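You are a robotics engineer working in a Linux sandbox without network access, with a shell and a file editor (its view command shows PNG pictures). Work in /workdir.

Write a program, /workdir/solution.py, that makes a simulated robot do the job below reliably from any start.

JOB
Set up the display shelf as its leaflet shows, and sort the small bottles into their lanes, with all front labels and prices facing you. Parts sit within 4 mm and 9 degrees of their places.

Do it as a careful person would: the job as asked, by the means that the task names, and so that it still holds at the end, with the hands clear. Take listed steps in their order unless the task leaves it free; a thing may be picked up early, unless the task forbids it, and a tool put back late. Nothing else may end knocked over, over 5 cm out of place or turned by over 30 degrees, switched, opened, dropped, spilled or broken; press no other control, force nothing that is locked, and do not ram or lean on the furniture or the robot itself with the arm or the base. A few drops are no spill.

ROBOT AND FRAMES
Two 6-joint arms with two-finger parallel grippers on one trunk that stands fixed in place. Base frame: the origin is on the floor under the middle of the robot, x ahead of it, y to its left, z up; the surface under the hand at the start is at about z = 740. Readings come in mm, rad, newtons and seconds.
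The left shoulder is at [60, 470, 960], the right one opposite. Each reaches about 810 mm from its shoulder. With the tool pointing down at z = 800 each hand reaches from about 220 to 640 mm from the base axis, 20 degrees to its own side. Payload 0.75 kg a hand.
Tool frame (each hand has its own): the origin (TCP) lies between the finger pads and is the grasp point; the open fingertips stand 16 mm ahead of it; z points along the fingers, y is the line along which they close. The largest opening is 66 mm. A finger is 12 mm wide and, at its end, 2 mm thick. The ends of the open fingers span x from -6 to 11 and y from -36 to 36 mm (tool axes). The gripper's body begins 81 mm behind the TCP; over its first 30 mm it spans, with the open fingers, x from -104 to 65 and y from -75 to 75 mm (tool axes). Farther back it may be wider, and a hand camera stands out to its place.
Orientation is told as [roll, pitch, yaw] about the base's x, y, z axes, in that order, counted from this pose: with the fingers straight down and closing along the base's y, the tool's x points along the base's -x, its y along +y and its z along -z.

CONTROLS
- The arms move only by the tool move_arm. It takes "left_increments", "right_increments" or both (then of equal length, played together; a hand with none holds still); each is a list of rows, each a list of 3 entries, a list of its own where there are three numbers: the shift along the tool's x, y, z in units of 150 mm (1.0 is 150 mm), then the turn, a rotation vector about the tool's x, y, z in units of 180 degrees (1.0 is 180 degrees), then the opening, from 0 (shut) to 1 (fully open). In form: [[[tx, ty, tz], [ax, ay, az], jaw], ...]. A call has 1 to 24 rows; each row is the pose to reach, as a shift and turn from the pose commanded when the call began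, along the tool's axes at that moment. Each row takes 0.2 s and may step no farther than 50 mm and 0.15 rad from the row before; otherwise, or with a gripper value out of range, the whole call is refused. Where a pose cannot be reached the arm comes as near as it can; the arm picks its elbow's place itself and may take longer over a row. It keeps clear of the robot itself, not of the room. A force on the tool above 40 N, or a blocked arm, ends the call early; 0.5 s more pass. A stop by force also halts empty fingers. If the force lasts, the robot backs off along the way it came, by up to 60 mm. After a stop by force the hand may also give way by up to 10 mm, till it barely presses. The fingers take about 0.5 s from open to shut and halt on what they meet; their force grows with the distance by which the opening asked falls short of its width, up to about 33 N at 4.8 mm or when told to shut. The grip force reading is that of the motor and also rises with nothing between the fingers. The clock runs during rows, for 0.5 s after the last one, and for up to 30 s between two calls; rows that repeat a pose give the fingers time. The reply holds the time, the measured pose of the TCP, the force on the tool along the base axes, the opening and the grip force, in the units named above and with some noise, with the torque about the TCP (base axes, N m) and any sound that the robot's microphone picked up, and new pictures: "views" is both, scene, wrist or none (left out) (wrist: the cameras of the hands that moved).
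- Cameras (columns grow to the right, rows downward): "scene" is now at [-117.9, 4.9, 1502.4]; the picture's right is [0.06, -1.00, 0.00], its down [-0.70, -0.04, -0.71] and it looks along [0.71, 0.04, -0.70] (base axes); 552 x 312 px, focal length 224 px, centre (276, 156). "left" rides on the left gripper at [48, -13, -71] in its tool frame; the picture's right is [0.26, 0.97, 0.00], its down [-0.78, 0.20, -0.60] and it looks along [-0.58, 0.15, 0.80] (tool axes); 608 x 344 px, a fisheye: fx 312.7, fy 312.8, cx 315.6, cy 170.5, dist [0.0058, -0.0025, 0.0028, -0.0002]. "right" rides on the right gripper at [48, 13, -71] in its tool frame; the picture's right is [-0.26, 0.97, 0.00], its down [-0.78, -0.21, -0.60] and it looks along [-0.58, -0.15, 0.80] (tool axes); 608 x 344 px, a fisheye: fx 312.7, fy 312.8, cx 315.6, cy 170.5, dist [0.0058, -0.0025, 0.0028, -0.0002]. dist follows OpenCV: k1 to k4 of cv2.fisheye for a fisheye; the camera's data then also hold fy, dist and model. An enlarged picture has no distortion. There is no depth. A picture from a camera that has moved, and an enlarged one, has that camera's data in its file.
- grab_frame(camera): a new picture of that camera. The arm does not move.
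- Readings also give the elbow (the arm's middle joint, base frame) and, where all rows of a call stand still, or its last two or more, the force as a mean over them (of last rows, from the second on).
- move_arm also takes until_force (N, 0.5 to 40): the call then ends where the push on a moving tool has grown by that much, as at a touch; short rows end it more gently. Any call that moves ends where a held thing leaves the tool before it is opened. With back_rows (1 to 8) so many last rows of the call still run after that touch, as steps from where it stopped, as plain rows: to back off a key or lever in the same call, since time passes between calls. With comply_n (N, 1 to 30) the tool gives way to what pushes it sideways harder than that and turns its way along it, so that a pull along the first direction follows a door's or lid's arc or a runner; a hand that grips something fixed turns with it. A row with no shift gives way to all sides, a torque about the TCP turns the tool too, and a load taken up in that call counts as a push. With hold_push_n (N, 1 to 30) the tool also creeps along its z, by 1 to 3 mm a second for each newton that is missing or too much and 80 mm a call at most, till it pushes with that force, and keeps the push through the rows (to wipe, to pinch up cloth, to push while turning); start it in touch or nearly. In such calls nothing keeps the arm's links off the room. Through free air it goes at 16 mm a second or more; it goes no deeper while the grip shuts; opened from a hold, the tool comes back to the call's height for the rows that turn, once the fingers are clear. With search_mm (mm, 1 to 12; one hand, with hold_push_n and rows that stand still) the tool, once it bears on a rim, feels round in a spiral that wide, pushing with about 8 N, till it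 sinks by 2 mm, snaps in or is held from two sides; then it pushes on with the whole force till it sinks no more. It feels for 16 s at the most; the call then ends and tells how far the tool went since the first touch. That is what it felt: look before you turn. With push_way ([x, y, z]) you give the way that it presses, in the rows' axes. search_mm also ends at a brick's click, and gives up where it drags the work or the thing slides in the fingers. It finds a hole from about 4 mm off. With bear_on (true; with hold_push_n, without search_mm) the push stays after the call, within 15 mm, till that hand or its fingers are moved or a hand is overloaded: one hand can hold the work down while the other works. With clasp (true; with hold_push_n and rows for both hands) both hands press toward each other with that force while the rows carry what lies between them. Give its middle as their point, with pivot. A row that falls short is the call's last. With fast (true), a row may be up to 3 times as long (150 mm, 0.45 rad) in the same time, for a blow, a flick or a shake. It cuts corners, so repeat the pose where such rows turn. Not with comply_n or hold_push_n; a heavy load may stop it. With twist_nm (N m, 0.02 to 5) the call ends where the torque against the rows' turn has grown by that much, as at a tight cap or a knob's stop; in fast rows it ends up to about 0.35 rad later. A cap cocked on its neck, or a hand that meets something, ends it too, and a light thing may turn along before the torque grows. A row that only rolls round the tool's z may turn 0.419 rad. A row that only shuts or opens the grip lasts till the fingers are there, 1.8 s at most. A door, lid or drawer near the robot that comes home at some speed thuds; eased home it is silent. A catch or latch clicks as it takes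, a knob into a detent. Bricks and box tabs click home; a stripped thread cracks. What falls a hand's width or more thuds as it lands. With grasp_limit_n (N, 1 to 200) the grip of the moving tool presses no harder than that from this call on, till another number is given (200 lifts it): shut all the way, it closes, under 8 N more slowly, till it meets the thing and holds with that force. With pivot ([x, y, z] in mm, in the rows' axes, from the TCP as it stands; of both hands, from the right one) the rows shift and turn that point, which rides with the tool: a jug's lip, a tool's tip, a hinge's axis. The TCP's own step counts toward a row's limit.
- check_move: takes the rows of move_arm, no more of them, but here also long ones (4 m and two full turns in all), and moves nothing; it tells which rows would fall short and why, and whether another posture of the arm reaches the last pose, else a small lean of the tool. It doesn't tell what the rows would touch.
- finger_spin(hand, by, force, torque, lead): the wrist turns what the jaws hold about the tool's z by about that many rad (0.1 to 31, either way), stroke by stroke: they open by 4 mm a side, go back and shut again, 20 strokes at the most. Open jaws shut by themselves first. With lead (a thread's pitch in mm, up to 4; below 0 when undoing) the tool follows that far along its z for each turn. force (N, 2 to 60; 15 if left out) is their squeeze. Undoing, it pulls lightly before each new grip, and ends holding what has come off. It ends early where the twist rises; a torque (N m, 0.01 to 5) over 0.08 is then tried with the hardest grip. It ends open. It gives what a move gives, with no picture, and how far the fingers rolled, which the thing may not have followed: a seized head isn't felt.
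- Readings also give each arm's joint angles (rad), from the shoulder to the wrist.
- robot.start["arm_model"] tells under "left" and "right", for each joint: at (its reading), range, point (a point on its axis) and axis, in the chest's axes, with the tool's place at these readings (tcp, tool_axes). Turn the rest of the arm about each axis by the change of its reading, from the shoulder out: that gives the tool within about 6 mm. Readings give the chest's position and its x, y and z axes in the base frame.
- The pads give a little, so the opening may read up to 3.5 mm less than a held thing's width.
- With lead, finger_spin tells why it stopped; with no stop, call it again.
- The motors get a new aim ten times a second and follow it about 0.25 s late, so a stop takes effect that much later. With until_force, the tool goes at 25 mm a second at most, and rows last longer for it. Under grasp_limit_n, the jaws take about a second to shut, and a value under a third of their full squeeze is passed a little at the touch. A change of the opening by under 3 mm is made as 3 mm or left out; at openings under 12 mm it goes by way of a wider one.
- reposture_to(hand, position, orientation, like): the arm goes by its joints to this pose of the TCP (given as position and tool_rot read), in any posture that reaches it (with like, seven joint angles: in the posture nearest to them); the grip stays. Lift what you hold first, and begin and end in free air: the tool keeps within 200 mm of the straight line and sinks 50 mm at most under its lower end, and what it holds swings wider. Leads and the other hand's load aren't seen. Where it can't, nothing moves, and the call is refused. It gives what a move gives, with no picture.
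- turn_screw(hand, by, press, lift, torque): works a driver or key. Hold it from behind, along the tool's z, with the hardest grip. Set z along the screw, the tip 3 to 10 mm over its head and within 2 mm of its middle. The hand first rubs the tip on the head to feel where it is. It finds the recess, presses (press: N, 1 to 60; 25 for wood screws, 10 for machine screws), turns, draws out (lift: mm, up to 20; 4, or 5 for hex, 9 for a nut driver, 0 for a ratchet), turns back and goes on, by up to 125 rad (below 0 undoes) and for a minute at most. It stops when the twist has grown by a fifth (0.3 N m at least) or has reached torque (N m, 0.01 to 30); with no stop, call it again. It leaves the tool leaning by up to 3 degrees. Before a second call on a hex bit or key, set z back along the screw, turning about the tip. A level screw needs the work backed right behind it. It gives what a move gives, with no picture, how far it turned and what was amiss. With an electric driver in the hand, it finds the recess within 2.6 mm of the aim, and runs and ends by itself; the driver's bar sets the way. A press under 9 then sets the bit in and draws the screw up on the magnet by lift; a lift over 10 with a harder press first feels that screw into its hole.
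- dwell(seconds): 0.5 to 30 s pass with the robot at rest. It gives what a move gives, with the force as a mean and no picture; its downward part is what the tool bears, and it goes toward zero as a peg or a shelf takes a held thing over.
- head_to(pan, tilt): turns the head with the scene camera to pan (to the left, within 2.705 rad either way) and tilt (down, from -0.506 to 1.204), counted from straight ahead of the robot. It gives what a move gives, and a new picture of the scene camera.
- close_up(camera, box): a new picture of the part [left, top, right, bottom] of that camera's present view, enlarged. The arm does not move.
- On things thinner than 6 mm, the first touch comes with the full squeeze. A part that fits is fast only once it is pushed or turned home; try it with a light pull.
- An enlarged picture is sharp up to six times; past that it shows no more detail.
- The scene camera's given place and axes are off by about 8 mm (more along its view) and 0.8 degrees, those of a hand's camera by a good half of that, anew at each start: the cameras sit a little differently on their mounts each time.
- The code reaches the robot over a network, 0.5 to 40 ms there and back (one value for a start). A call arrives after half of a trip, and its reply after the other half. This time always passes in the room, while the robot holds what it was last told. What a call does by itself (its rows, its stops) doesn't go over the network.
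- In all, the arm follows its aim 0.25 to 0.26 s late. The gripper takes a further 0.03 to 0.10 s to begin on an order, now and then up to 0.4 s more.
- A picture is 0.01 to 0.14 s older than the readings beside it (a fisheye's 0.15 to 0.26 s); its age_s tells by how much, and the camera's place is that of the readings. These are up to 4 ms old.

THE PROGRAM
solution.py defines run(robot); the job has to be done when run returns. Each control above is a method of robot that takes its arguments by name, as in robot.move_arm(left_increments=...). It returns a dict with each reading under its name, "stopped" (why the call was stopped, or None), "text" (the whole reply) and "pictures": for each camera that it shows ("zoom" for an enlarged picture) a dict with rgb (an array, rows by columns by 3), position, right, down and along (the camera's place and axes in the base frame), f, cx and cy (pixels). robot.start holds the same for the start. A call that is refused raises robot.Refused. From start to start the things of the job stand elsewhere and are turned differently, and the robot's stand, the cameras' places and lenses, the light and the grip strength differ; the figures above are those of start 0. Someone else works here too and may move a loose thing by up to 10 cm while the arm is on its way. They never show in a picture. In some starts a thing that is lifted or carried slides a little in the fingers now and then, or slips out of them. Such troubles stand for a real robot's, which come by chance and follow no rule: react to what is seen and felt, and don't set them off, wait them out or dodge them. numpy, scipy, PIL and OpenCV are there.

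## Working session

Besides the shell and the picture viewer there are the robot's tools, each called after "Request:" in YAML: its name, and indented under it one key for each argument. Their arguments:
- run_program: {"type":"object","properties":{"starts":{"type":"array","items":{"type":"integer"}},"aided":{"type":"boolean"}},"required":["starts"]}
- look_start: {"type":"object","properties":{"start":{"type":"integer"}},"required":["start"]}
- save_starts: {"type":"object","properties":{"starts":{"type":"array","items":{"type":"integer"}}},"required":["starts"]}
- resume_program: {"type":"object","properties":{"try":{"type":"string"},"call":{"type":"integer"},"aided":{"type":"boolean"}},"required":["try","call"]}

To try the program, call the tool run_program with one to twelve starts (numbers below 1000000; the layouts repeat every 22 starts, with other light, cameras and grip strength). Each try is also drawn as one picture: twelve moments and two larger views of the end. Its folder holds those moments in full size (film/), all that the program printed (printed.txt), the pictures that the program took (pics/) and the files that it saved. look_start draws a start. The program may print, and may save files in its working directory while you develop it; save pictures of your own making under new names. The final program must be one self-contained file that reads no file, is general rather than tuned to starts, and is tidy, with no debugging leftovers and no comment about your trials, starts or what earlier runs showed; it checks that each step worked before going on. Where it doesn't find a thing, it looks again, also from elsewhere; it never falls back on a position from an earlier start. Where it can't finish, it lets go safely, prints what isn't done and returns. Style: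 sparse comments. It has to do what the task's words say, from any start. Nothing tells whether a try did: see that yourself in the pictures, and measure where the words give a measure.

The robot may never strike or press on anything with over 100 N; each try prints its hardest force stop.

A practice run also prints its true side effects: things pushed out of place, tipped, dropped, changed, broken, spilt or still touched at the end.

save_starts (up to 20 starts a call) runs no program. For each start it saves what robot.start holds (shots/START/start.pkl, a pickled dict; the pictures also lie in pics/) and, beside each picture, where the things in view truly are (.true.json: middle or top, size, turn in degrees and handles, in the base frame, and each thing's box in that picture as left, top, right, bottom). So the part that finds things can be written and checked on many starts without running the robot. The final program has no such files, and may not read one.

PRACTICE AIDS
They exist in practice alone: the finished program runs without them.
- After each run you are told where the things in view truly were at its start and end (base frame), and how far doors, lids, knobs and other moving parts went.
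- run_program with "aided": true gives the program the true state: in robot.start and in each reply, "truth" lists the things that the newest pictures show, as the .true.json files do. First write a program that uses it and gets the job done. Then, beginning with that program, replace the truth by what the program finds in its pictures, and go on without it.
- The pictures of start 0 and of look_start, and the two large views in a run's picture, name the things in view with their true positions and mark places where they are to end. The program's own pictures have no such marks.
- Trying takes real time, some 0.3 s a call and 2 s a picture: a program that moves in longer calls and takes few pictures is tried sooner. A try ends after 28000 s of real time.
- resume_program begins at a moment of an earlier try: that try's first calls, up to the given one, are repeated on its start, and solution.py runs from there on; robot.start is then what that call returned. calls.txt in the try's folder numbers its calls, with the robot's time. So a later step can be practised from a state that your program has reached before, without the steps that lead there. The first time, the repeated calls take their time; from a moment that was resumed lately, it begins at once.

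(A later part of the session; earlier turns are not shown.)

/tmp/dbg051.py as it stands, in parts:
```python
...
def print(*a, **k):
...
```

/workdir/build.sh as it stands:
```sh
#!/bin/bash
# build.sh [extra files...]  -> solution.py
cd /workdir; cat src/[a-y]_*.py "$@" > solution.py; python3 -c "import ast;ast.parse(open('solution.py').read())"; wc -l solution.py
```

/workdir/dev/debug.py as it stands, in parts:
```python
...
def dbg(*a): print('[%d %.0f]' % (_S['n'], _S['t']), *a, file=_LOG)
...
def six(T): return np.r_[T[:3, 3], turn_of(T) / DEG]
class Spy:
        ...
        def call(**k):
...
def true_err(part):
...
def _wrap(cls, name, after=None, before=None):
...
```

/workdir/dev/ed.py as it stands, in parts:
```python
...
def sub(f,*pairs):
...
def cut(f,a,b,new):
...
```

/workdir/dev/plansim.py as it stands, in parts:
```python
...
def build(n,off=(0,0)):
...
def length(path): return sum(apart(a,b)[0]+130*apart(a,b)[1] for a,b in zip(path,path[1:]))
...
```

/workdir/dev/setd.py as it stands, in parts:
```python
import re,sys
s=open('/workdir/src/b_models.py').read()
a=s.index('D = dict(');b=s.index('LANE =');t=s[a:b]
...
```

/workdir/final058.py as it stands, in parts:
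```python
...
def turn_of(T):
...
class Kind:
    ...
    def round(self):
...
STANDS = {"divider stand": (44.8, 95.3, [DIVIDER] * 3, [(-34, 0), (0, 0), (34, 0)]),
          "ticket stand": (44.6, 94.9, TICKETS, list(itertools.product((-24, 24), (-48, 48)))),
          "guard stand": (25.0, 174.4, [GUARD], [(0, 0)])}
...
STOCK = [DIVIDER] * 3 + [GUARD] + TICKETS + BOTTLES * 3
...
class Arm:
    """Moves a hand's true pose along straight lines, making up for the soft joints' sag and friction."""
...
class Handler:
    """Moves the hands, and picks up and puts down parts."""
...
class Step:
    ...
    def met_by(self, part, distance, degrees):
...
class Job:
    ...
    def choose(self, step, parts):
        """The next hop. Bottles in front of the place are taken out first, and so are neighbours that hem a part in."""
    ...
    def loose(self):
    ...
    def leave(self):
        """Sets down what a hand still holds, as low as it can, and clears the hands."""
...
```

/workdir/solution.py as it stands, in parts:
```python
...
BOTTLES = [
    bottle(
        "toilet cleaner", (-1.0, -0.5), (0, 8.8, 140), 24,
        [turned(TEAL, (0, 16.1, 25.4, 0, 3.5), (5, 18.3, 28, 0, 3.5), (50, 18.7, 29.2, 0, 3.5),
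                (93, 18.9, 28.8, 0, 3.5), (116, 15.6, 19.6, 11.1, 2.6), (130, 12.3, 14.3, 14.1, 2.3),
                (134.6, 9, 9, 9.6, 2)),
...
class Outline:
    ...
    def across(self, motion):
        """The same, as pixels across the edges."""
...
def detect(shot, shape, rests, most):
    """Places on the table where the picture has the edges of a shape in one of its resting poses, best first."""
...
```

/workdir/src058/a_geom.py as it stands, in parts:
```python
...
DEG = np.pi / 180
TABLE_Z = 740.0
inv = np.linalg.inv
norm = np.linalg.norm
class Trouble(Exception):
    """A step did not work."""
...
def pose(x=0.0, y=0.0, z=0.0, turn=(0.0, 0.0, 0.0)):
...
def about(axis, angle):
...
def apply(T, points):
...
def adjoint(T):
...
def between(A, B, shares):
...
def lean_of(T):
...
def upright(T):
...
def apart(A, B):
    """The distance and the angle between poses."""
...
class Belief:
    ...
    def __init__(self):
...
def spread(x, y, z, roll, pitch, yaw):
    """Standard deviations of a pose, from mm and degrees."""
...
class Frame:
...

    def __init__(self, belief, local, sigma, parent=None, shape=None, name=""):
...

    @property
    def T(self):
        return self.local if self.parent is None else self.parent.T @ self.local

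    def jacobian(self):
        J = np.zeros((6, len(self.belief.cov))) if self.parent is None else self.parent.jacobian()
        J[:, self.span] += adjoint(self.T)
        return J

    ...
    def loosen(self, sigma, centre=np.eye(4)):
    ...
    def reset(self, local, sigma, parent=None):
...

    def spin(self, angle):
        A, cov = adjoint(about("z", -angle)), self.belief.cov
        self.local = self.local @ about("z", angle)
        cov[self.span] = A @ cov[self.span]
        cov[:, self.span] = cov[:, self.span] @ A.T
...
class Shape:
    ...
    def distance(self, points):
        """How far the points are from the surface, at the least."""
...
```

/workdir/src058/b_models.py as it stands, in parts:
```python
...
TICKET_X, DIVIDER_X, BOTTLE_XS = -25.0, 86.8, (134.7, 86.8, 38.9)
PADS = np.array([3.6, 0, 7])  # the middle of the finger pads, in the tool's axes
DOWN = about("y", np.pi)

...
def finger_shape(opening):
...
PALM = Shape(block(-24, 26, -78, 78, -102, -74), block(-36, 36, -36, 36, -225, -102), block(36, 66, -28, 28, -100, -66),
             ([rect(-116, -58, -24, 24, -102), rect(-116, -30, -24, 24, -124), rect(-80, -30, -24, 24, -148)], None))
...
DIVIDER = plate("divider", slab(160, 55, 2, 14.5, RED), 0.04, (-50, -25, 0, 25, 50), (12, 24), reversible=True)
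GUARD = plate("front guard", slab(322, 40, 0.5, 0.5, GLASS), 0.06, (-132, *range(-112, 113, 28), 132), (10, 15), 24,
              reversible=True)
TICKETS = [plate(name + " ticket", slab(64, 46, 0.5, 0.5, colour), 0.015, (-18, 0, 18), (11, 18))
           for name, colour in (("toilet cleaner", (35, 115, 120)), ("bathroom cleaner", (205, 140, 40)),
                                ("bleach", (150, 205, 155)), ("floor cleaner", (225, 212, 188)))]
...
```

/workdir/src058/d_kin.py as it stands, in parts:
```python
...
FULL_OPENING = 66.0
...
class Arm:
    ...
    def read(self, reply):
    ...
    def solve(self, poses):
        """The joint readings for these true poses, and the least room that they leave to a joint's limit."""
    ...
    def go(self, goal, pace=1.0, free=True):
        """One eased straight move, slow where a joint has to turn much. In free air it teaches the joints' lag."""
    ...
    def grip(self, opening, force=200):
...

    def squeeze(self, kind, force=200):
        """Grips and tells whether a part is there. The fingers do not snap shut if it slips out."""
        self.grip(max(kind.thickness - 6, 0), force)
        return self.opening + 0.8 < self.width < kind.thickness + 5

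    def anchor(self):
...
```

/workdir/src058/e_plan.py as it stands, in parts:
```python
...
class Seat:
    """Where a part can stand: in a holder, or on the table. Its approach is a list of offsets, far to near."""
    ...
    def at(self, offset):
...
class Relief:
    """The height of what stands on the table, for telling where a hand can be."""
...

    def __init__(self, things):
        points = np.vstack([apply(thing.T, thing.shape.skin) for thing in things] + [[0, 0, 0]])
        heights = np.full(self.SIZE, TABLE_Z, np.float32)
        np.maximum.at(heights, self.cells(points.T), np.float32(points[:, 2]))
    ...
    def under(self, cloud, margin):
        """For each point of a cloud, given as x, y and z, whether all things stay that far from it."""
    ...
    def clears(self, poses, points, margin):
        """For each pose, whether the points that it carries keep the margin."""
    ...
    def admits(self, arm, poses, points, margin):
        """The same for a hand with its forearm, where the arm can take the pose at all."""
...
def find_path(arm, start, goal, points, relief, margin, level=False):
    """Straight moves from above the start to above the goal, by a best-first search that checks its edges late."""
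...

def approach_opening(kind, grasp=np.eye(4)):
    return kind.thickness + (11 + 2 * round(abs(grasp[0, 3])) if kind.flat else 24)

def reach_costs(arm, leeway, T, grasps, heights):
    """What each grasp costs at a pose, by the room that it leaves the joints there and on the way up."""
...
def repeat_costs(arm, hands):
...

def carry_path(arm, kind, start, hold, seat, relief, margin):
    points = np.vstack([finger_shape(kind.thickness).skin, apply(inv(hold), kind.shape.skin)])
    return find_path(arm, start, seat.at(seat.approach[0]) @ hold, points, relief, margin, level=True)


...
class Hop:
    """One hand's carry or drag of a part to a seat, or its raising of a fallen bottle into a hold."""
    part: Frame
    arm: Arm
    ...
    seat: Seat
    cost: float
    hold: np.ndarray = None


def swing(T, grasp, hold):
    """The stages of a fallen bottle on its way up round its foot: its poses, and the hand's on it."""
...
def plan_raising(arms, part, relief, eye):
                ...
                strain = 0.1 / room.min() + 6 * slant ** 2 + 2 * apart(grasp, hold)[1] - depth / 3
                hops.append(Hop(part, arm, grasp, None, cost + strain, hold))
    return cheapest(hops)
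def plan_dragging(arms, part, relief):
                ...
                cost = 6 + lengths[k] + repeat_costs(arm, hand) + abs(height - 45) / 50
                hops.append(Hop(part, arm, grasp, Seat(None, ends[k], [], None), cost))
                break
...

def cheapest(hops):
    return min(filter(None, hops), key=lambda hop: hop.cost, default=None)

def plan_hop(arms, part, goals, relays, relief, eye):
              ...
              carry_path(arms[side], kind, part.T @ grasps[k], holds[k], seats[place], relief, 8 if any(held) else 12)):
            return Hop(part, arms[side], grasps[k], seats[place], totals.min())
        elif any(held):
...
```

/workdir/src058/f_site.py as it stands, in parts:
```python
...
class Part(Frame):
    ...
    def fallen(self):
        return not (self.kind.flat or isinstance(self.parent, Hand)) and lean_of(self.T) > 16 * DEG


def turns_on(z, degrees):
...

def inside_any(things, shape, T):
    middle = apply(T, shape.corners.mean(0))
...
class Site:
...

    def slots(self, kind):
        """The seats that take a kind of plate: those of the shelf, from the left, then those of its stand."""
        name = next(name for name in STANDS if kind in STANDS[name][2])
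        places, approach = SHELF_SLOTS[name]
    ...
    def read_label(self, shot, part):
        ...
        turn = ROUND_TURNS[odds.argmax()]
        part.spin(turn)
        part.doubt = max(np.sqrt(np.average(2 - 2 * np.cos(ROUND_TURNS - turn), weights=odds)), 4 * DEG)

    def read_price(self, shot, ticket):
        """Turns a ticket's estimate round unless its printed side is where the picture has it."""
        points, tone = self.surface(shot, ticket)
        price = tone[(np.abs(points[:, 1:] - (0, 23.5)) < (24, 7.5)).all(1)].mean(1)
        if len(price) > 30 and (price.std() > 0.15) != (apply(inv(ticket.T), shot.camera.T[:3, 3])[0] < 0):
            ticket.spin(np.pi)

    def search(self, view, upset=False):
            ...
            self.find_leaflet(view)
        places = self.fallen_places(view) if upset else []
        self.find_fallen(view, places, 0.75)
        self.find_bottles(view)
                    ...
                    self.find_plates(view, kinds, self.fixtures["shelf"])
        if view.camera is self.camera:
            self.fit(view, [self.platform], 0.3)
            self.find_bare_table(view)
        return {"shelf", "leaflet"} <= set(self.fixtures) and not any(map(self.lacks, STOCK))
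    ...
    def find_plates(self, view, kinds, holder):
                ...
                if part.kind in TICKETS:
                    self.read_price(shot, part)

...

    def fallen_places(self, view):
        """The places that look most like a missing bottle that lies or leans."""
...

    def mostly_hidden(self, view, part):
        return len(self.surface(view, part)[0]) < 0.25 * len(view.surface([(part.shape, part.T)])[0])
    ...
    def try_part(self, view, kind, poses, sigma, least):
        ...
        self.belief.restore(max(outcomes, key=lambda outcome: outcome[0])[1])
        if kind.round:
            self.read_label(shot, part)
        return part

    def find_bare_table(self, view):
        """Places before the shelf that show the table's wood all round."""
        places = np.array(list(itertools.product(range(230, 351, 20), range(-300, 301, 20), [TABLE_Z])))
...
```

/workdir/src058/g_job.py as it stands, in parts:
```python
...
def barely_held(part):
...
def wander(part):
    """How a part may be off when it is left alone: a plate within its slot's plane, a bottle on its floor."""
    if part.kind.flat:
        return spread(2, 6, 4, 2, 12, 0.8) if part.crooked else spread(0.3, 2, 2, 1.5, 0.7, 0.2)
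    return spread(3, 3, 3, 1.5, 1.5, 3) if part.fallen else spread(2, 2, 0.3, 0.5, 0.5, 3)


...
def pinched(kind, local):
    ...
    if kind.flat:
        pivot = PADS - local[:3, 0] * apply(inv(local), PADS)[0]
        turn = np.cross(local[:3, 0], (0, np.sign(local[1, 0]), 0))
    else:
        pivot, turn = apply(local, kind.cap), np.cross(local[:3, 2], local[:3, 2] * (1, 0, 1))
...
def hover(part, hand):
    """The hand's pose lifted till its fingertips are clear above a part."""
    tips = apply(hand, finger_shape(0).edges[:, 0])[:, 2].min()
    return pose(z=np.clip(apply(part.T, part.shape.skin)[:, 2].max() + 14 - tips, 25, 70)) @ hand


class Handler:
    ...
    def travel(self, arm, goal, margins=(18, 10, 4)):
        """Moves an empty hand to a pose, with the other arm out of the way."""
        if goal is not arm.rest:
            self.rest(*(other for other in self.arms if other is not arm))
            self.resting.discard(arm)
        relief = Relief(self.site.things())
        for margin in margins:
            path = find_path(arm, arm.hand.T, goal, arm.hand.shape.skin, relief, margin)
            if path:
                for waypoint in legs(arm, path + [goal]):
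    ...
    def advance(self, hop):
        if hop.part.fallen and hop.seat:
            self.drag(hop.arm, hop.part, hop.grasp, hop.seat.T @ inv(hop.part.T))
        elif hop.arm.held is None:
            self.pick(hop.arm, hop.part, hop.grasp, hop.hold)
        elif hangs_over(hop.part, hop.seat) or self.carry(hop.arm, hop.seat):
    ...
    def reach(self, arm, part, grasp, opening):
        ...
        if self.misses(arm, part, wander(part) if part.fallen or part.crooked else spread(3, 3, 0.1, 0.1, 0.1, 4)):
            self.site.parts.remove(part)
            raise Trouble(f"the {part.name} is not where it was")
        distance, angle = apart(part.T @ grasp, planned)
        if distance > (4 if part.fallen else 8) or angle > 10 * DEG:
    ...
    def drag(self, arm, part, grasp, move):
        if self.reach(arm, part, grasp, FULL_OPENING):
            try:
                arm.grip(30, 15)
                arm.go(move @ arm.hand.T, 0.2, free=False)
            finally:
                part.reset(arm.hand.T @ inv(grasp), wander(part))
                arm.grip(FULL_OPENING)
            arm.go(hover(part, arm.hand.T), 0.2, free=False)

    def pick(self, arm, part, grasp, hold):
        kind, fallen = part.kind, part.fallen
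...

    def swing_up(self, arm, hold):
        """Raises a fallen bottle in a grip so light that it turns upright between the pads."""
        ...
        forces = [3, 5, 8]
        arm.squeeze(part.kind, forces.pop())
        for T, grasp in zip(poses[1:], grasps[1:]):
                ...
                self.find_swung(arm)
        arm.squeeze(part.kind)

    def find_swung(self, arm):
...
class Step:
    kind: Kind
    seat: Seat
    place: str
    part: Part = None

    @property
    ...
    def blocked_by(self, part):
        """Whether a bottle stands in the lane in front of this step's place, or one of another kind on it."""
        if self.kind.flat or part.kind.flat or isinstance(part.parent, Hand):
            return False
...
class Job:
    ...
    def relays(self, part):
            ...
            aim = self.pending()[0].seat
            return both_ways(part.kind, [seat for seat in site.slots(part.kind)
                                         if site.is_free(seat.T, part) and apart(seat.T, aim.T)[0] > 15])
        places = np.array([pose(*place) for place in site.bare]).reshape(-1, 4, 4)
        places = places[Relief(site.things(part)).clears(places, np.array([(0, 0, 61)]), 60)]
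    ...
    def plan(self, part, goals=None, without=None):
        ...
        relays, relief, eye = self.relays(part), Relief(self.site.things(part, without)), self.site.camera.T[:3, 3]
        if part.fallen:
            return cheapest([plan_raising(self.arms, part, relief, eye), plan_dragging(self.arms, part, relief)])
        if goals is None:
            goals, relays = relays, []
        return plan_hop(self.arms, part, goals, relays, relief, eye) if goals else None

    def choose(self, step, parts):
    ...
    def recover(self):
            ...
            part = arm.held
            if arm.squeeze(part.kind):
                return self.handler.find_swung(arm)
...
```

```bash
cd /workdir/dev; python3 - <<'EOF'
from ed import *
# ---- arms
sub('src/d_kin.py', '''    def squeeze(self, kind, force=200):
        """Grips and tells whether a part is there. The fingers do not snap shut if it slips out."""
        self.grip(max(kind.thickness - 6, 0), force)
        return self.opening + 0.8 < self.width < kind.thickness + 5
''', '''    def squeeze(self, width, force=200):
        """Grips and tells whether a thing that wide is there. The fingers do not snap shut if it slips out."""
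        self.grip(max(width - 6, 0), force)
        return self.opening + 0.8 < self.width < width + 5
''')
# ---- planning
sub('src/e_plan.py', '''    def __init__(self, things):
        points = np.vstack([apply(thing.T, thing.shape.skin) for thing in things] + [[0, 0, 0]])
''', '''    def __init__(self, things, bodies=()):
        bodies = [(thing.shape, thing.T) for thing in things] + list(bodies)
        points = np.vstack([apply(T, shape.skin) for shape, T in bodies] + [[0, 0, 0]])
''',
'''def approach_opening(kind, grasp=np.eye(4)):
''', '''def by_edges(kind, grasp):
    """Whether the fingers close on a plate's top and bottom edges rather than on its faces."""
    return kind.flat and abs(grasp[2, 1]) > 0.7


def width_in(kind, grasp):
    return kind.shape.high[2] if by_edges(kind, grasp) else kind.thickness


def approach_opening(kind, grasp=np.eye(4)):
    if by_edges(kind, grasp):
        return min(kind.shape.high[2] + 12, FULL_OPENING)
''',
'''def carry_path(arm, kind, start, hold, seat, relief, margin):
    points = np.vstack([finger_shape(kind.thickness).skin, apply(inv(hold), kind.shape.skin)])
    return find_path(arm, start, seat.at(seat.approach[0]) @ hold, points, relief, margin, level=True)
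''', '''def laden(kind, hold):
    """Points of the fingers and of the part in them."""
    return np.vstack([finger_shape(width_in(kind, hold)).skin, apply(inv(hold), kind.shape.skin)])


def carry_path(arm, kind, start, hold, seat, relief, margin):
    return find_path(arm, start, seat.at(seat.approach[0]) @ hold, laden(kind, hold), relief, margin, level=True)
''',
'''    """One hand's carry or drag of a part to a seat, or its raising of a fallen bottle into a hold."""
''', '''    """One hand's move with a part: a carry to a seat, a lift off the table, or a bottle's raising into a hold.

    The end is the part's pose after a drag, or the one in which the other hand holds it out.
    """
''',
'''    seat: Seat
    cost: float
    hold: np.ndarray = None
''', '''    cost: float
    seat: Seat = None
    hold: np.ndarray = None
    end: np.ndarray = None
''',
'Hop(part, arm, grasp, None, cost + strain, hold)', 'Hop(part, arm, grasp, cost + strain, hold=hold)',
'Hop(part, arm, grasp, Seat(None, ends[k], [], None), cost)', 'Hop(part, arm, grasp, cost, end=ends[k])',
'Hop(part, arms[side], grasps[k], seats[place], totals.min())', 'Hop(part, arms[side], grasps[k], totals.min(), seats[place])',
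'''def cheapest(hops):
''', '''def upper_face(part):
    """A frame amid a lying plate's upper face, in the plate's axes: y is its length and z points out of it."""
    return pose(z=part.shape.high[2] / 2) @ about("y", np.copysign(np.pi / 2, part.T[2, 0])) @ pose(z=2)


def edge_grasp(part, share=0.0, tilt=0, spin=90):
    """A grasp with the fingertips beside a lying plate's top and bottom edges, at a share of its half length."""
    spot = upper_face(part) @ pose(0, share * part.shape.high[1], abs(tilt) / 12 - 3.5)
    return spot @ about("x", tilt * DEG) @ about("z", spin * DEG) @ DOWN @ pose(*-TIPS)


def plan_lifting(arms, part, seats, relief, eye):
    """The cheapest grasp of a lying plate's edges from which the other hand can take it over."""
    options = np.array(list(itertools.product((-0.6, -0.3, 0, 0.3, 0.6), range(-24, 25, 12), (-90, 90))))
    grasps, hops = np.array([edge_grasp(part, *option) for option in options]), []
    hands, widths = part.T @ grasps, (width_in(part.kind, grasps[0]), approach_opening(part.kind, grasps[0]))
    fingers = np.vstack([finger_shape(width).skin for width in widths])
    for arm in arms:
        free = np.array([relief.admits(arm, pose(z=margin + 2) @ hands, fingers, margin) for margin in (2, 4, 8, 14)])
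        costs = np.where(free[0], 4 - free.sum(0) + np.abs(options) @ (1, 0.05, 0), np.inf)
        costs += reach_costs(arm, 0, part.T, grasps, (0, 30)) + repeat_costs(arm, hands)
        for k in np.argsort(costs)[:min(8, np.isfinite(costs).sum())]:
            onward = plan_handover(arms, arm, part, grasps[k], seats, relief, eye)
            hops.append(onward and Hop(part, arm, grasps[k], costs[k] + onward.cost))
    return cheapest(hops)


def plan_sliding(arms, part, floor, relief):
    """The shortest pull under the fingertips that brings a lying plate to where its edges can be gripped."""
    skin, face, hops = part.shape.skin, part.T @ upper_face(part), []
    level = pose(z=floor + 4 - face[2, 3]) @ upright(face) @ inv(upper_face(part))
    shifts = sorted(itertools.product(range(-120, 121, 8), repeat=2), key=norm)
    moves = np.array([pose(*shift) for shift in shifts if norm(shift) > 12])
    exposed = skin[relief.under(apply(pose(z=3) @ part.T, skin).T, 0)]
    for arm, spin in itertools.product(arms, (-90, 90)):
        grasp = edge_grasp(part, spin=spin)
        hand = upright(face) @ about("z", spin * DEG) @ DOWN @ pose(*-TIPS)
        roomy = relief.admits(arm, pose(z=10) @ moves @ level @ grasp, finger_shape(FULL_OPENING).skin, 8)
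        for move in moves[roomy & relief.clears(pose(z=5) @ moves @ level, skin, 4)][:150]:
            way = between(np.eye(4), move, np.linspace(0, 1, 16))
            if (relief.admits(arm, pose(z=4) @ way @ hand, finger_shape(0).skin, 4).all()
                    and relief.clears(pose(z=3) @ way @ part.T, exposed, 0).all()):
                cost = 6 + norm(move[:3, 3]) / 100 + repeat_costs(arm, hand)
                hops.append(Hop(part, arm, inv(part.T) @ hand, cost, end=move @ part.T))
                break
    return cheapest(hops)


def offers(arm):
    """Poses of a hand above the table's front, pointing down and toward the other arm."""
    side = np.sign(arm.shoulder[1, 3])
    choices = itertools.product((0, 100), (-60, -30, 0, 30), (15, 35, 55), range(0, 360, 30))
    return np.array([pose(340, side * y, 930) @ about("z", -side * heading * DEG) @ about("x", -side * tilt * DEG)
                     @ about("z", spin * DEG) @ DOWN for y, heading, tilt, spin in choices])


def plan_handover(arms, giver, part, grip, seats, relief, eye):
    """Where a plate that is gripped by its edges is held out, and how the other hand takes it for one of the seats."""
    kind, (taker,), hops = part.kind, (arm for arm in arms if arm is not giver), []
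    hands = offers(giver)
    hands = hands[relief.admits(giver, hands, laden(kind, grip), 18)]
    ends, ease = hands @ inv(grip), giver.solve(hands)[1]
    square = (kind.grasps == kind.holds).all((1, 2))
    holds = kind.holds[square]
    costs = np.array([reach_costs(taker, 0, seat.T, holds, (0, seat.approach[0][2])) + kind.costs[square] + toll
                      for seat, toll in seats])
    for k in np.argsort(costs.min(0))[:60 * bool(len(ends))]:
        taking = apply(inv(grip) @ holds[k], np.vstack([finger_shape(20).skin, PALM.skin]))
        gap = min(shape.distance(taking).min() for shape in (finger_shape(FULL_OPENING), PALM))
        room = np.min([ease] + [taker.solve(ends @ holds[k] @ pose(z=-back))[1] for back in (0, 70)], 0)
        room[(ends @ holds[k])[:, 2, 2] > -0.3] = 0
        if gap > 8 and room.max() > 0.05:
            cost = costs[:, k].min() + grasp_cost(taker, kind, seats[costs[:, k].argmin()][0].T, holds[k], relief, eye)
            hops.append(Hop(part, taker, holds[k], cost + 0.1 / room.max() + 20 / gap, end=ends[room.argmax()]))
    return cheapest(hops)


def cheapest(hops):
''',
'''    return min(filter(None, hops), key=lambda hop: hop.cost, default=None)''',
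'''    return min((hop for hop in hops if hop and hop.cost < np.inf), key=lambda hop: hop.cost, default=None)''')
sub('src/b_models.py', '''PADS = np.array([3.6, 0, 7])  # the middle of the finger pads, in the tool's axes
''', '''PADS, TIPS = np.array([3.6, 0, 7]), np.array([3.6, 0, 16])  # the middles of the finger pads and tips, in tool axes
''')
# ---- site
sub('src/f_site.py', '''        return not (self.kind.flat or isinstance(self.parent, Hand)) and lean_of(self.T) > 16 * DEG
''', '''        return not self.held and lean_of(self.T) > (25 if self.kind.flat else 16) * DEG
''', '''    @property
    def fallen(self):
''', '''    @property
    def held(self):
        return isinstance(self.parent, Hand)

    @property
    def fallen(self):
''',
'''    def slots(self, kind):
        """The seats that take a kind of plate: those of the shelf, from the left, then those of its stand."""
''', '''    def forget(self, part):
        if not part.held:
            self.parts.remove(part)

    def slots(self, kind):
        """The seats that take a kind of plate: those of the shelf, from the left, then those of its stand."""
''',
'''    def read_price(self, shot, ticket):
        """Turns a ticket's estimate round unless its printed side is where the picture has it."""
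''', '''    def read_price(self, shot, ticket, axis):
        """Turns a ticket's estimate round an axis unless its printed side is where the picture has it."""
''', '''            ticket.spin(np.pi)
''', '''            ticket.move(half_turn(ticket.shape, axis))
''', 'self.read_price(shot, part)', 'self.read_price(shot, part, "z")',
'        part.spin(turn)\n', '        part.move(about("z", turn))\n',
'''def inside_any(''', '''def half_turn(shape, axis):
    return pose(z=shape.high[2] / 2) @ about(axis, np.pi) @ pose(z=-shape.high[2] / 2)


def inside_any(''',
'''        places = self.fallen_places(view) if upset else []
''', '''        places = self.fallen_places(view, BOTTLES) if upset else []
''',
'''        if view.camera is self.camera:
            self.fit(view, [self.platform], 0.3)
''', '''        if upset:
            places = self.fallen_places(view, [DIVIDER, GUARD, *TICKETS])
            self.find_fallen(view, places, 0.8)
            self.find_fallen(view, places, 0.68)
        if view.camera is self.camera:
            self.fit(view, [self.platform], 0.3)
''')
cut('src/f_site.py', '    def fallen_places(self, view):', '    def mostly_hidden', '''    def fallen_places(self, view, kinds):
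        """The places that look most like a missing part that lies or leans. A plate's left end stays on the left."""
        places = []
        for kind in filter(self.lacks, kinds):
            shape = kind.shape
            leans = [about("y", lean * DEG) @ pose(z=-shape.high[2] / 2) for lean in np.linspace(-90, 90, 9) if lean]
            turns = np.arange(-90, 90, 450 / shape.high[1]) if kind.flat else range(0, 360, 12)
            rests = [turn @ T for T in leans for turn in turns_on(TABLE_Z - apply(T, shape.skin)[:, 2].min(), turns)]
            found = detect(view, shape, rests, 200)
            places += [(kind, T) for _, T in found if not inside_any(self.parts, shape, T)][:10]
        return places

    def find_fallen(self, view, places, least):
        for kind, T in places:
            if not self.lacks(kind) or inside_any(self.parts, kind.shape, T):
                continue
            if kind.flat:
                poses = [T @ pose(z=step) @ turn for step in (0,) for turn in (np.eye(4), half_turn(kind.shape, "y"))]
                part = self.try_part(view, kind, poses, spread(10, 8, 8, 5, 14, 7), least)
            else:
                poses = [T @ turn for turn in turns_on(0, (0,) if kind.round else range(0, 360, 90))]
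                part = self.try_part(view, kind, poses, spread(9, 9, 9, 9, 9, 1 if kind.round else 20), least)
            if part and (lean_of(part.T) < 4 * DEG or self.mostly_hidden(view, part)):
                self.parts.remove(part)
            elif part:
                part.crooked = kind.flat
                self.ground(part, view.camera.T[:3, 3])

''')
sub('src/f_site.py', '''        if kind.round:
            self.read_label(shot, part)
        return part
''', '''        if kind.round:
            self.read_label(shot, part)
        elif kind in TICKETS:
            self.read_price(shot, part, "y")
        return part
''')
sub('src/a_geom.py', '''    def spin(self, angle):
        A, cov = adjoint(about("z", -angle)), self.belief.cov
        self.local = self.local @ about("z", angle)
''', '''    def move(self, T):
        A, cov = adjoint(inv(T)), self.belief.cov
        self.local = self.local @ T
''')
# ---- handling
sub('src/g_job.py', '''    if part.kind.flat:
        return spread(2, 6, 4, 2, 12, 0.8) if part.crooked else spread(0.3, 2, 2, 1.5, 0.7, 0.2)
    return spread(3, 3, 3, 1.5, 1.5, 3) if part.fallen else spread(2, 2, 0.3, 0.5, 0.5, 3)
''', '''    if part.fallen:
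        return spread(4, 3, 3, 1.5, 6, 3) if part.kind.flat else spread(3, 3, 3, 1.5, 1.5, 3)
    if part.kind.flat:
        return spread(2, 6, 4, 2, 12, 0.8) if part.crooked else spread(0.3, 2, 2, 1.5, 0.7, 0.2)
    return spread(2, 2, 0.3, 0.5, 0.5, 3)
''',
'''        pivot = PADS - local[:3, 0] * apply(inv(local), PADS)[0]
        turn = np.cross(local[:3, 0], (0, np.sign(local[1, 0]), 0))
''', '''        across = local[:3, 2 if by_edges(kind, inv(local)) else 0]
        pivot = PADS - across * np.dot(PADS - apply(local, kind.shape.corners.mean(0)), across)
        turn = np.cross(across, (0, np.sign(across[1]), 0))
''',
'''    """The hand's pose lifted till its fingertips are clear above a part."""
    tips = apply(hand, finger_shape(0).edges[:, 0])[:, 2].min()
    return pose(z=np.clip(apply(part.T, part.shape.skin)[:, 2].max() + 14 - tips, 25, 70)) @ hand
''', '''    """The hand's pose lifted till its fingertips are clear of a part; it draws back from a plate that is not upright."""
    way = -hand[:3, 2] if part.kind.flat and (part.fallen or part.held) else np.eye(3)[2]
    tips = (apply(hand, finger_shape(0).edges[:, 0]) @ way).min()
    return pose(*way * np.clip((apply(part.T, part.shape.skin) @ way).max() + 14 - tips, 25, 70)) @ hand
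''',
'''        """Moves an empty hand to a pose, with the other arm out of the way."""
        if goal is not arm.rest:
            self.rest(*(other for other in self.arms if other is not arm))
            self.resting.discard(arm)
        relief = Relief(self.site.things())
        for margin in margins:
            path = find_path(arm, arm.hand.T, goal, arm.hand.shape.skin, relief, margin)
''', '''        """Moves a hand to a pose. The other arm gets out of the way, unless it holds something."""
        other, = (other for other in self.arms if other is not arm)
        if goal is not arm.rest:
            if not other.held:
                self.rest(other)
            self.resting.discard(arm)
        relief = Relief(self.site.things(arm.held), [(other.hand.shape, other.hand.T), *other.bodies()] * bool(other.held))
        points = laden(arm.held.kind, inv(arm.held.local)) if arm.held else arm.hand.shape.skin
        for margin in margins:
            path = find_path(arm, arm.hand.T, goal, points, relief, margin)
''',
'''        if hop.part.fallen and hop.seat:
            self.drag(hop.arm, hop.part, hop.grasp, hop.seat.T @ inv(hop.part.T))
        elif hop.arm.held is None:
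''', '''        if hop.end is not None and hop.part.held:
            self.hand_over(hop.arm, hop.part, hop.grasp, hop.end)
        elif hop.end is not None:
            self.drag(hop.arm, hop.part, hop.grasp, hop.end @ inv(hop.part.T))
        elif hop.arm.held is None:
''',
'''            self.site.parts.remove(part)
            raise Trouble(f"the {part.name} is not where it was")
''', '''            self.site.forget(part)
            raise Trouble(f"the {part.name} is not where it was")
''',
'''        if self.reach(arm, part, grasp, FULL_OPENING):
            try:
                arm.grip(30, 15)
                arm.go(move @ arm.hand.T, 0.2, free=False)
            finally:
                part.reset(arm.hand.T @ inv(grasp), wander(part))
                arm.grip(FULL_OPENING)
            arm.go(hover(part, arm.hand.T), 0.2, free=False)
''', '''        opening = 12 if part.kind.flat else FULL_OPENING
        if self.reach(arm, part, grasp, opening):
            start = pose(z=-7) @ part.T @ grasp if part.kind.flat else arm.hand.T
            try:
                if part.kind.flat:
                    arm.go(start, 0.15, free=False)
                else:
                    arm.grip(30, 15)
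                arm.go(move @ start, 0.2, free=False)
            finally:
                part.reset(arm.hand.T @ inv(grasp), wander(part))
                arm.grip(opening)
            arm.go(hover(part, arm.hand.T), 0.2, free=False)

    def hand_over(self, taker, part, grasp, offer):
        giver, = (arm for arm in self.arms if arm is not taker)
        self.travel(giver, offer @ inv(part.local))
        self.look_at_held(giver)
        if self.grab(taker, part, grasp):
            giver.held = None
            self.back_off(giver, part)
            self.rest(giver)
            self.look_at_held(taker)
''')
cut('src/g_job.py', '    def pick(self, arm, part, grasp, hold):', '    def swing_up', '''    def grab(self, arm, part, grasp):
        """Closes the fingers on a part, unless a closer look calls for a new plan."""
        kind = part.kind
        if not self.reach(arm, part, grasp, approach_opening(kind, grasp)):
            return False
        try:
            if by_edges(kind, grasp):
                arm.go(pose(z=-4) @ part.T @ grasp, 0.15, free=False)
            if not arm.squeeze(width_in(kind, grasp)):
                raise Trouble(f"the fingers missed the {part.name}")
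        except Trouble:
            self.back_off(arm, part)
            self.site.forget(part)
            raise
        arm.held, part.origin, part.crooked = part, self.site.seat_under(part), False
        part.reset(pinched(kind, inv(arm.hand.T) @ part.T), np.zeros(6), arm.hand)
        part.loosen(spread(1, 0.6, 1, 0.7, 1.5, 0.4 if kind.flat else 1.5), inv(part.local))
        return True

    def pick(self, arm, part, grasp, hold):
        fallen = part.fallen
        if not self.grab(arm, part, grasp):
            return
        if hold is not None:
            self.swing_up(arm, hold)
        arm.go(pose(z=30) @ arm.hand.T, 0.25, free=False)
        self.look_at_held(arm)
        if barely_held(part) and not (fallen and part.kind.flat):
            self.put(arm, part.origin)

''')
s=open('/workdir/src/g_job.py').read()
s=s.replace('arm.squeeze(part.kind, forces.pop())','arm.squeeze(part.kind.thickness, forces.pop())').replace('        arm.squeeze(part.kind)\n','        arm.squeeze(part.kind.thickness)\n').replace('if arm.squeeze(part.kind):','if arm.squeeze(width_in(part.kind, inv(part.local))):').replace('isinstance(part.parent, Hand)','part.held')
open('/workdir/src/g_job.py','w').write(s)
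sub('src/g_job.py', '''            return both_ways(part.kind, [seat for seat in site.slots(part.kind)
                                         if site.is_free(seat.T, part) and apart(seat.T, aim.T)[0] > 15])
''', '''            seats = site.slots(part.kind) + site.slots(GUARD)[:part.kind is DIVIDER]
            seats = [seat for seat in seats if site.is_free(seat.T, part) and apart(seat.T, aim.T)[0] > 15]
            return both_ways(part.kind, seats)
''',
'''        if part.fallen:
            return cheapest([plan_raising(self.arms, part, relief, eye), plan_dragging(self.arms, part, relief)])
        if goals is None:
            goals, relays = relays, []
        return plan_hop(self.arms, part, goals, relays, relief, eye) if goals else None
''', '''        if part.fallen and not part.kind.flat:
            return cheapest([plan_raising(self.arms, part, relief, eye), plan_dragging(self.arms, part, relief)])
        if goals is None:
            goals, relays = relays, []
        if not goals:
            return None
        seats = [(seat, 0) for seat in goals] + [(seat, 4) for seat in relays]
        if part.held and by_edges(part.kind, inv(part.local)):
            return plan_handover(self.arms, self.carrier(), part, inv(part.local), seats, relief, eye)
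        hop = plan_hop(self.arms, part, goals, relays, relief, eye) if lean_of(part.T) < 70 * DEG or part.held else None
        if part.fallen and not hop:
            return (plan_lifting(self.arms, part, seats, relief, eye)
                    or plan_sliding(self.arms, part, self.site.floor_at(part.T), relief))
        return hop
''')
EOF
cd /workdir; ./build.sh; grep -n "\.spin(" solution.py dev/debug.py; cat dev/lib.py dev/snap.py | head -40
```

```text
2369 solution.py
import os; os.environ["OMP_NUM_THREADS"]="1"; os.environ["OPENBLAS_NUM_THREADS"]="1"
import sys, glob, pickle, types, time
sys.path.insert(0,'/workdir')
for _f in sorted(glob.glob('/workdir/src/[a-y]_*.py')): exec(compile(open(_f).read(),_f,'exec'))
from mont import mont
np.set_printoptions(suppress=True,precision=2,linewidth=170)
def reading(r,h):
    T=pose(*r[h+'_position']);T[:3,:3]=Rotation.from_euler('xyz',r[h+'_tool_rot']).as_matrix()@np.diag([-1.,1,-1]);return T
def campose(c):
    T=pose(*c['position']);T[:3,:3]=Rotation.from_matrix(np.array([c['right'],c['down'],c['along']]).T).as_matrix();return T
def six(T): return np.r_[T[:3,3],turn_of(T)/DEG]
def overlay(shot,things,bodies,s=1):
    shot.smooth=cv2.GaussianBlur(shot.rgb,(0,0),.7)
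    im=cv2.resize(shot.rgb.astype(np.uint8),None,fx=s,fy=s,interpolation=cv2.INTER_CUBIC)
    o=Outline(shot,[(t.shape,t.T) for t in things],bodies,most=2000)
    if len(o.pixels):
        off,w=o.measure(o.pixels,3)
        for p,a,b in zip((o.pixels+.5)*s-.5,off,w):
            cv2.circle(im,(int(round(p[0])),int(round(p[1]))),1,(0,255,0) if b>.3 and abs(a)<1 else (255,255,0) if b>.3 else (255,0,255),-1)
    return im
from lib import *
KINDS={k.name:k for k in [DIVIDER,GUARD,*TICKETS,*BOTTLES]}
KINDS.update({k.name.split()[0]+' ticket':k for k in TICKETS})
def shape_of(n): return KINDS[n].shape if n in KINDS else stand_shape(*STANDS[n]) if n in STANDS else {'platform':PLATFORM,'shelf':SHELF,'leaflet':LEAFLET}.get(n,TRAY)
def load(run,i,B=None):
    d=pickle.load(open(f'/workdir/runs/{run}/snap/{i}.pkl','rb'));B=B or Belief()
    s=Shot(dict(rgb=cv2.imread(f'/workdir/runs/{run}/snap/{i}.png')[...,::-1],f=d['f'],cx=d['centre'][0]+.5,cy=d['centre'][1]+.5),Frame(B,d['cam'],spread(.3,.3,.3,.05,.05,.05),name=d['name']))
    d['th']=[types.SimpleNamespace(name=n,T=T,shape=shape_of(n)) for n,T in d['things']]
    d['rob']=[]
    for side,T,w,bs,held in d['arms']: d['rob']+=[(finger_shape(w),T)]+([] if side==d['name'] else list(zip((PALM,LINK,LINK),bs)))
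    return s,d
if __name__=='__main__':
    ims=[];sc=float(sys.argv[2])
    for a in sys.argv[3:]:
        s,d=load(sys.argv[1],int(a.rstrip('r')))
        ims.append(cv2.resize(s.rgb.astype(np.uint8),None,fx=sc,fy=sc,interpolation=cv2.INTER_AREA) if a[-1]=='r' else overlay(s,d['th'],[(t.shape,t.T) for t in d['th']]+d['rob'],sc))
    mont(ims,'/workdir/m.png',min(len(ims),max(1,int(1900/(608*sc)))))
```

```bash
cd /workdir/dev; cat > liesim.py <<'EOF'
from plansim import *
def sethand(a,T):
    a.hand.q=a.solve(T[None])[0][0]
def lie(n,kind,x,y,yaw,z=0,lean=90,done=0,verbose=True):
    job=build(n); s=job.site; Z=np.zeros(6)
    for a in s.arms: sethand(a,a.rest); a.hand.shape=finger_shape(66)
    for st in job.steps:
        p=[p for p in job.loose() if p.kind is st.kind][-1]
        if st.kind is kind and not done: break
        done-=st.kind is kind
        p.reset(st.seat.T,Z); st.part=p
    T=about('z',yaw*DEG)@about('y',lean*DEG)@pose(z=-kind.shape.high[2]/2)
    p.reset(pose(x,y,TABLE_Z+z-apply(T,kind.shape.skin)[:,2].min())@T,Z); out=''; t=time.process_time()
    if not Relief(s.things(p)).clears(pose(z=2.5)@p.T[None],kind.shape.skin,0)[0]: return None
    for i in range(7):
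        hop=job.choose(st,[p])
        if not hop: out+=' !!'; break
        a,q=hop.arm,hop.part; S=a.side[0]
        if hop.end is not None and q.held:
            g=job.carrier(); H=hop.end@inv(q.local)
            ok=find_path(g,g.hand.T,H,laden(kind,inv(q.local)),Relief(s.things(q)),10) is not None
            sethand(g,H); R=Relief(s.things(),[(g.hand.shape,g.hand.T),*g.bodies()])
            ok2=[m for m in (18,10,4) if find_path(a,a.rest,hover(q,q.T@hop.grasp),finger_shape(15).skin,R,m)]
            sethand(a,q.T@hop.grasp); out+=f' over>{S}({hop.cost:.1f} {ok} {ok2[:1]} at{hop.grasp[1,3]:.0f} w{np.round(norm(apply(a.hand.T,(0,0,-200))-apply(g.hand.T,(0,0,-200))))})'
            g.held=None; sethand(g,g.rest); a.held=q; q.reset(inv(hop.grasp),Z,a.hand); q.origin=s.seat_under(q)
        elif hop.end is not None: out+=f' slide {S}{(hop.end-q.T)[:2,3]}'; q.reset(hop.end,Z)
        elif hop.seat is None:
            out+=f' lift {S}({hop.cost:.1f} at{hop.grasp[1,3]:.0f})'; sethand(a,pose(z=30)@q.T@hop.grasp); a.held=q; q.reset(inv(hop.grasp),Z,a.hand); q.origin=s.seat_under(q); a.hand.shape=finger_shape(50)
        else:
            out+=f' {S}:{q.name[:3]}>{hop.seat.T[:2,3].round()}'; q.reset(hop.seat.T,Z); a.held=None; sethand(a,a.rest)
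            if st.met_by(p,3,5): out+=' OK'; break
    return out+' %.0fs'%(time.process_time()-t)
if __name__=='__main__':
    rng=np.random.default_rng(int(sys.argv[1])); kind=[DIVIDER,GUARD,TICKETS[1]][int(sys.argv[2])]; c=0
    while c<int(sys.argv[3]):
        n=int(rng.integers(22)); s=build(n).site
        A=s.fixtures[next(k for k in STANDS if kind in STANDS[k][2])].T[:2,3]; B=s.fixtures['shelf'].T[:2,3]+(80*(kind is DIVIDER),0)
        x,y=A+(B-A)*rng.uniform(0,.9)**2+rng.normal(size=2)*40; yaw=rng.normal()*(8 if kind is GUARD else 30); lean=rng.choice([90,-90])
        for z in (0,16.6,20.2,28.5,72):
            r=lie(n,kind,x,y,yaw,z,lean,int(rng.integers(3)) if kind is DIVIDER else 0)
            if r: print(n,np.round([x,y,z,yaw,lean]),r,flush=True); c+=1; break
EOF
(timeout 500 python3 liesim.py 1 0 10 > /tmp/a.txt 2>&1 &) ; timeout 500 python3 liesim.py 2 2 10; sleep 20; cat /tmp/a.txt
```

```text
18 [ 410. -271.   72.   54.   90.]  lift r(5.3 at-23) over>l(4.5 True [18] at24 w314.0) l:bat>[428. 153.] OK 1s
17 [ 403. -299.   72.  -17.  -90.]  lift r(5.7 at-13) over>l(5.2 True [18] at24 w311.0) l:bat>[383.  52.] OK 1s
6 [ 311. -212.   72.   14.  -90.]  lift r(5.7 at-13) over>l(5.2 True [18] at24 w311.0) l:bat>[383. 135.] OK 1s
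4 [370.  -2.  28. -27. -90.]  lift r(7.1 at-22) over>l(3.9 True [18] at24 w343.0) l:bat>[383. 101.] OK 1s
7 [ 381. -172.   20.  -30.   90.]  lift r(6.2 at26) over>l(4.7 True [18] at-24 w330.0) l:bat>[383. 106.] OK 1s
19 [ 336. -263.   17.  -45.  -90.]  lift r(5.9 at-26) over>l(4.0 True [18] at24 w330.0) l:bat>[383.  95.] OK 1s
21 [426. -68.  72.   6.  90.]  lift r(5.9 at-13) over>l(5.2 True [18] at24 w311.0) l:bat>[383.  43.] OK 2s
9 [ 443. -246.   72.  -13.   90.]  lift r(5.7 at-13) over>l(5.2 True [18] at24 w311.0) l:bat>[383. 103.] OK 1s
10 [ 307. -170.   72.  -17.  -90.]  lift r(5.8 at-13) over>l(5.2 True [18] at24 w311.0) l:bat>[383.  79.] OK 1s
13 [ 442. -241.   28.   34.   90.]  lift r(8.0 at29) over>l(5.0 True [18] at-23 w332.0) l:bat>[383.  84.] OK 1s
10 [455.  78.  72.  27. -90.]  lift l(3.6 at4) over>r(3.0 True [18] at-57 w328.0) r:div>[495. -38.] OK 1s
9 [382. 299.  72.  16. -90.]  lift l(3.3 at-4) over>r(3.1 True [18] at57 w328.0) r:div>[495. -14.] OK 1s
2 [362. 426.  72.  -8.  90.]  lift l(12.4 at-28) over>r(11.8 True [18] at28 w335.0) r:div>[408. 156.] l:div>[495. 156.] OK 2s
10 [341.  39.  17.  -5. -90.]  lift r(7.1 at-58) over>l(2.0 True [18] at23 w347.0) l:div>[495. 118.] OK 1s
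3 [455. 121.  72. -33.  90.]  lift l(3.9 at4) over>r(3.5 True [18] at-57 w328.0) r:div>[495.  45.] OK 1s
9 [301. 310.  72.   3.  90.]  lift l(7.5 at-28) over>r(6.9 True [18] at24 w316.0) r:div>[408.  64.] l:div>[495. 142.] OK 2s
5 [402. 217.  72.   1.  90.]  lift l(8.6 at20) over>r(8.1 True [18] at-32 w319.0) r:div>[408. 117.] l:div>[495. 195.] OK 2s
16 [423. 333.  20.  26. -90.]  lift l(7.6 at44) over>r(6.8 True [18] at-30 w317.0) r:div>[408.  54.] l:div>[495. 132.] OK 2s
18 [446. 222.  72.   2. -90.]  lift l(10.4 at28) over>r(9.8 True [18] at-32 w333.0) r:div>[453. 114.] l:div>[540. 192.] OK 2s
21 [422. 346.  72. -49.  90.]  lift l(3.3 at4) over>r(3.1 True [18] at-57 w328.0) r:div>[495.   4.] OK 1s
```

```bash
cd /workdir; grep -n "^STOCK" src/*.py; cat > dev/slipplate.py <<'EOF'

_steps = Job.leaflet_steps; _T = dict(n=0, rng=None, left=None)
def _few(job):
    _T['rng'] = np.random.default_rng(int(abs(job.site.camera.T[0, 3]) * 1000))
    return [s for s in _steps(job) if s.stage in STAGES_DONE]
Job.leaflet_steps = _few
_do = Job.do
def _do2(job, step):
    _T.update(n=0, left=int(_T['rng'].integers(*ROWS)) if step.stage in STAGES_DROPPED and not hasattr(step, 'had') else None); step.had = True
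    try: _do(job, step); dbg('PRINT Tr RESULT ok', step.kind.name)
    except Trouble as t:
        dbg('PRINT Tr RESULT FAILED', t)
        if job.carrier(): job.leave()
        job.steps.remove(step); STOCK.remove(step.kind); job.dropped.clear()
        for p in list(job.site.parts):
            if p.kind is step.kind and (p.fallen or p.crooked): job.site.parts.remove(p)
Job.do = _do2
_carry = Handler.carry
def _carry2(h, arm, seat):
    _T['n'] = 1
    try: return _carry(h, arm, seat)
    finally: _T['n'] = 0
Handler.carry = _carry2
_send = Arm.send
def _send2(arm, commands, **o):
    if not _T['n'] or _T['left'] is None: return _send(arm, commands, **o)
    if _T['left'] >= len(commands): _T['left'] -= len(commands); return _send(arm, commands, **o)
    k, _T['left'] = _T['left'], None
    rows = inv(arm.command) @ np.array(commands[:k + 3])
    arm.call('move_arm', **{arm.side + '_increments': [[(s[:3, 3] / 150).tolist(), (turn_of(s) / np.pi).tolist(), 0.2 * (i >= k)] for i, s in enumerate(rows)]})
    arm.command = commands[:k + 3][-1]
    dbg('PRINT Tr DROP', arm.held.name, six(arm.held.T).round())
    raise Trouble('dropped')
Arm.send = _send2
def _truth(c, r, site, view, *a):
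    if a and a[0]:
        dbg('PRINT Tr TRUTH', [(t['name'][:9], t['centre'], t['yaw'], t.get('tilt')) for t in _S['truth'] if 'bottle' not in t['name'] and t.get('tilt', 0) > 9])
        dbg('PRINT Tr FOUND', [(p.name[:9], true_err(p) or six(p.T).round()) for p in site.parts if p.crooked])
_wrap(Site, 'search', _truth)
_wrap(Handler, 'hand_over', None, lambda h, taker, part, grasp, offer: dbg('PICK HANDOVER', taker.side, six(offer).round(), grasp[:3, 3].round(), inv(part.local)[:3, 3].round()))
STAGES_DONE, STAGES_DROPPED, ROWS = ['divider', 'tickets'], ['divider', 'tickets'], (4, 20)
EOF
./build.sh dev/debug.py dev/slipplate.py; cat ev.sh
```

```text
src/b_products.py:36:STOCK = [DIVIDER] * 3 + [GUARD] + TICKETS + BOTTLES * 3
2490 solution.py
#!/bin/bash
# ev.sh RUN [pattern]
grep -E "${2:-SEARCH|PICK|SLID|DONE|PRINT|TEXT|REVIEW|Trace|Error}" /workdir/runs/$1/log.txt | sed -E 's/ +/ /g; s/\[ /[/g; s/\. / /g; s/\.\]/]/g; s/ wall.*//' | cut -c1-${3:-170}
```

Request:
run_program:
  starts: [18]
  aided: true

```text
start 18: the program ran to its end; ended at 4499 s after 3906 calls; force stops 0; side effects: none; picture: runs/060_start18/film.png
truly, at the start (base frame, mm): lane divider middle [405.0, 449.0, 775.0], turned -116.0 degrees; lane divider middle [436.0, 435.0, 775.0], turned -116.0 degrees; lane divider middle [466.0, 420.0, 775.0], turned -116.0 degrees; front guard middle [692.0, 133.0, 768.0], turned -87.0 degrees; toilet cleaner ticket middle [457.0, -238.0, 771.0], turned -79.0 degrees; bathroom cleaner ticket middle [392.0, -153.0, 771.0], turned -79.0 degrees; bleach ticket middle [410.0, -247.0, 771.0], turned -79.0 degrees; floor cleaner ticket middle [439.0, -144.0, 771.0], turned -79.0 degrees; small bleach bottle middle [605.0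, 563.0, 837.0], turned 50.0 degrees; small toilet cleaner bottle middle [604.0, 477.0, 829.0], turned -82.0 degrees; small floor cleaner bottle middle [604.0, 387.0, 829.0], turned 82.0 degrees; small bathroom cleaner bottle middle [683.0, 563.0, 829.0], turned -104.0 degrees; small toilet cleaner bottle middle [683.0, 474.0, 829.0], turned 105.0 degrees; small bleach bottle middle [682.0, 387.0, 837.0], turned -160.0 degrees; small bathroom cleaner bottle middle [579.0, -134.0, 829.0], turned 101.0 degrees; small floor cleaner bottle middle [587.0, -221.0, 829.0], turned -95.0 degrees
truly, at the end (base frame, mm): lane divider middle [524.0, 155.0, 769.0], turned -6.0 degrees; lane divider middle [546.0, 115.0, 783.0], turned 0.0 degrees; lane divider middle [476.0, 209.0, 776.0], turned -55.0 degrees; front guard middle [460.0, 118.0, 793.0], turned -91.0 degrees; toilet cleaner ticket middle [499.0, -168.0, 742.0], turned -80.0 degrees; bathroom cleaner ticket middle [398.0, -147.0, 771.0], turned -78.0 degrees; bleach ticket middle [445.0, -64.0, 767.0], turned -89.0 degrees; floor cleaner ticket middle [433.0, -1.0, 779.0], turned -90.0 degrees; small bleach bottle middle [605.0, 563.0, 837.0], turned 50.0 degrees; small toilet cleaner bottle middle [604.0, 477.0, 829.0], turned -82.0 degrees; small floor cleaner bottle middle [292.0, 170.0, 826.0], turned -59.0 degrees; small bathroom cleaner bottle middle [683.0, 563.0, 829.0], turned -104.0 degrees; small toilet cleaner bottle middle [683.0, 474.0, 829.0], turned 105.0 degrees; small bleach bottle middle [682.0, 387.0, 837.0], turned -160.0 degrees; small bathroom cleaner bottle middle [579.0, -134.0, 829.0], turned 101.0 degrees; small floor cleaner bottle middle [294.0, 7.0, 826.0], turned -89.0 degrees
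The display is set up.
```

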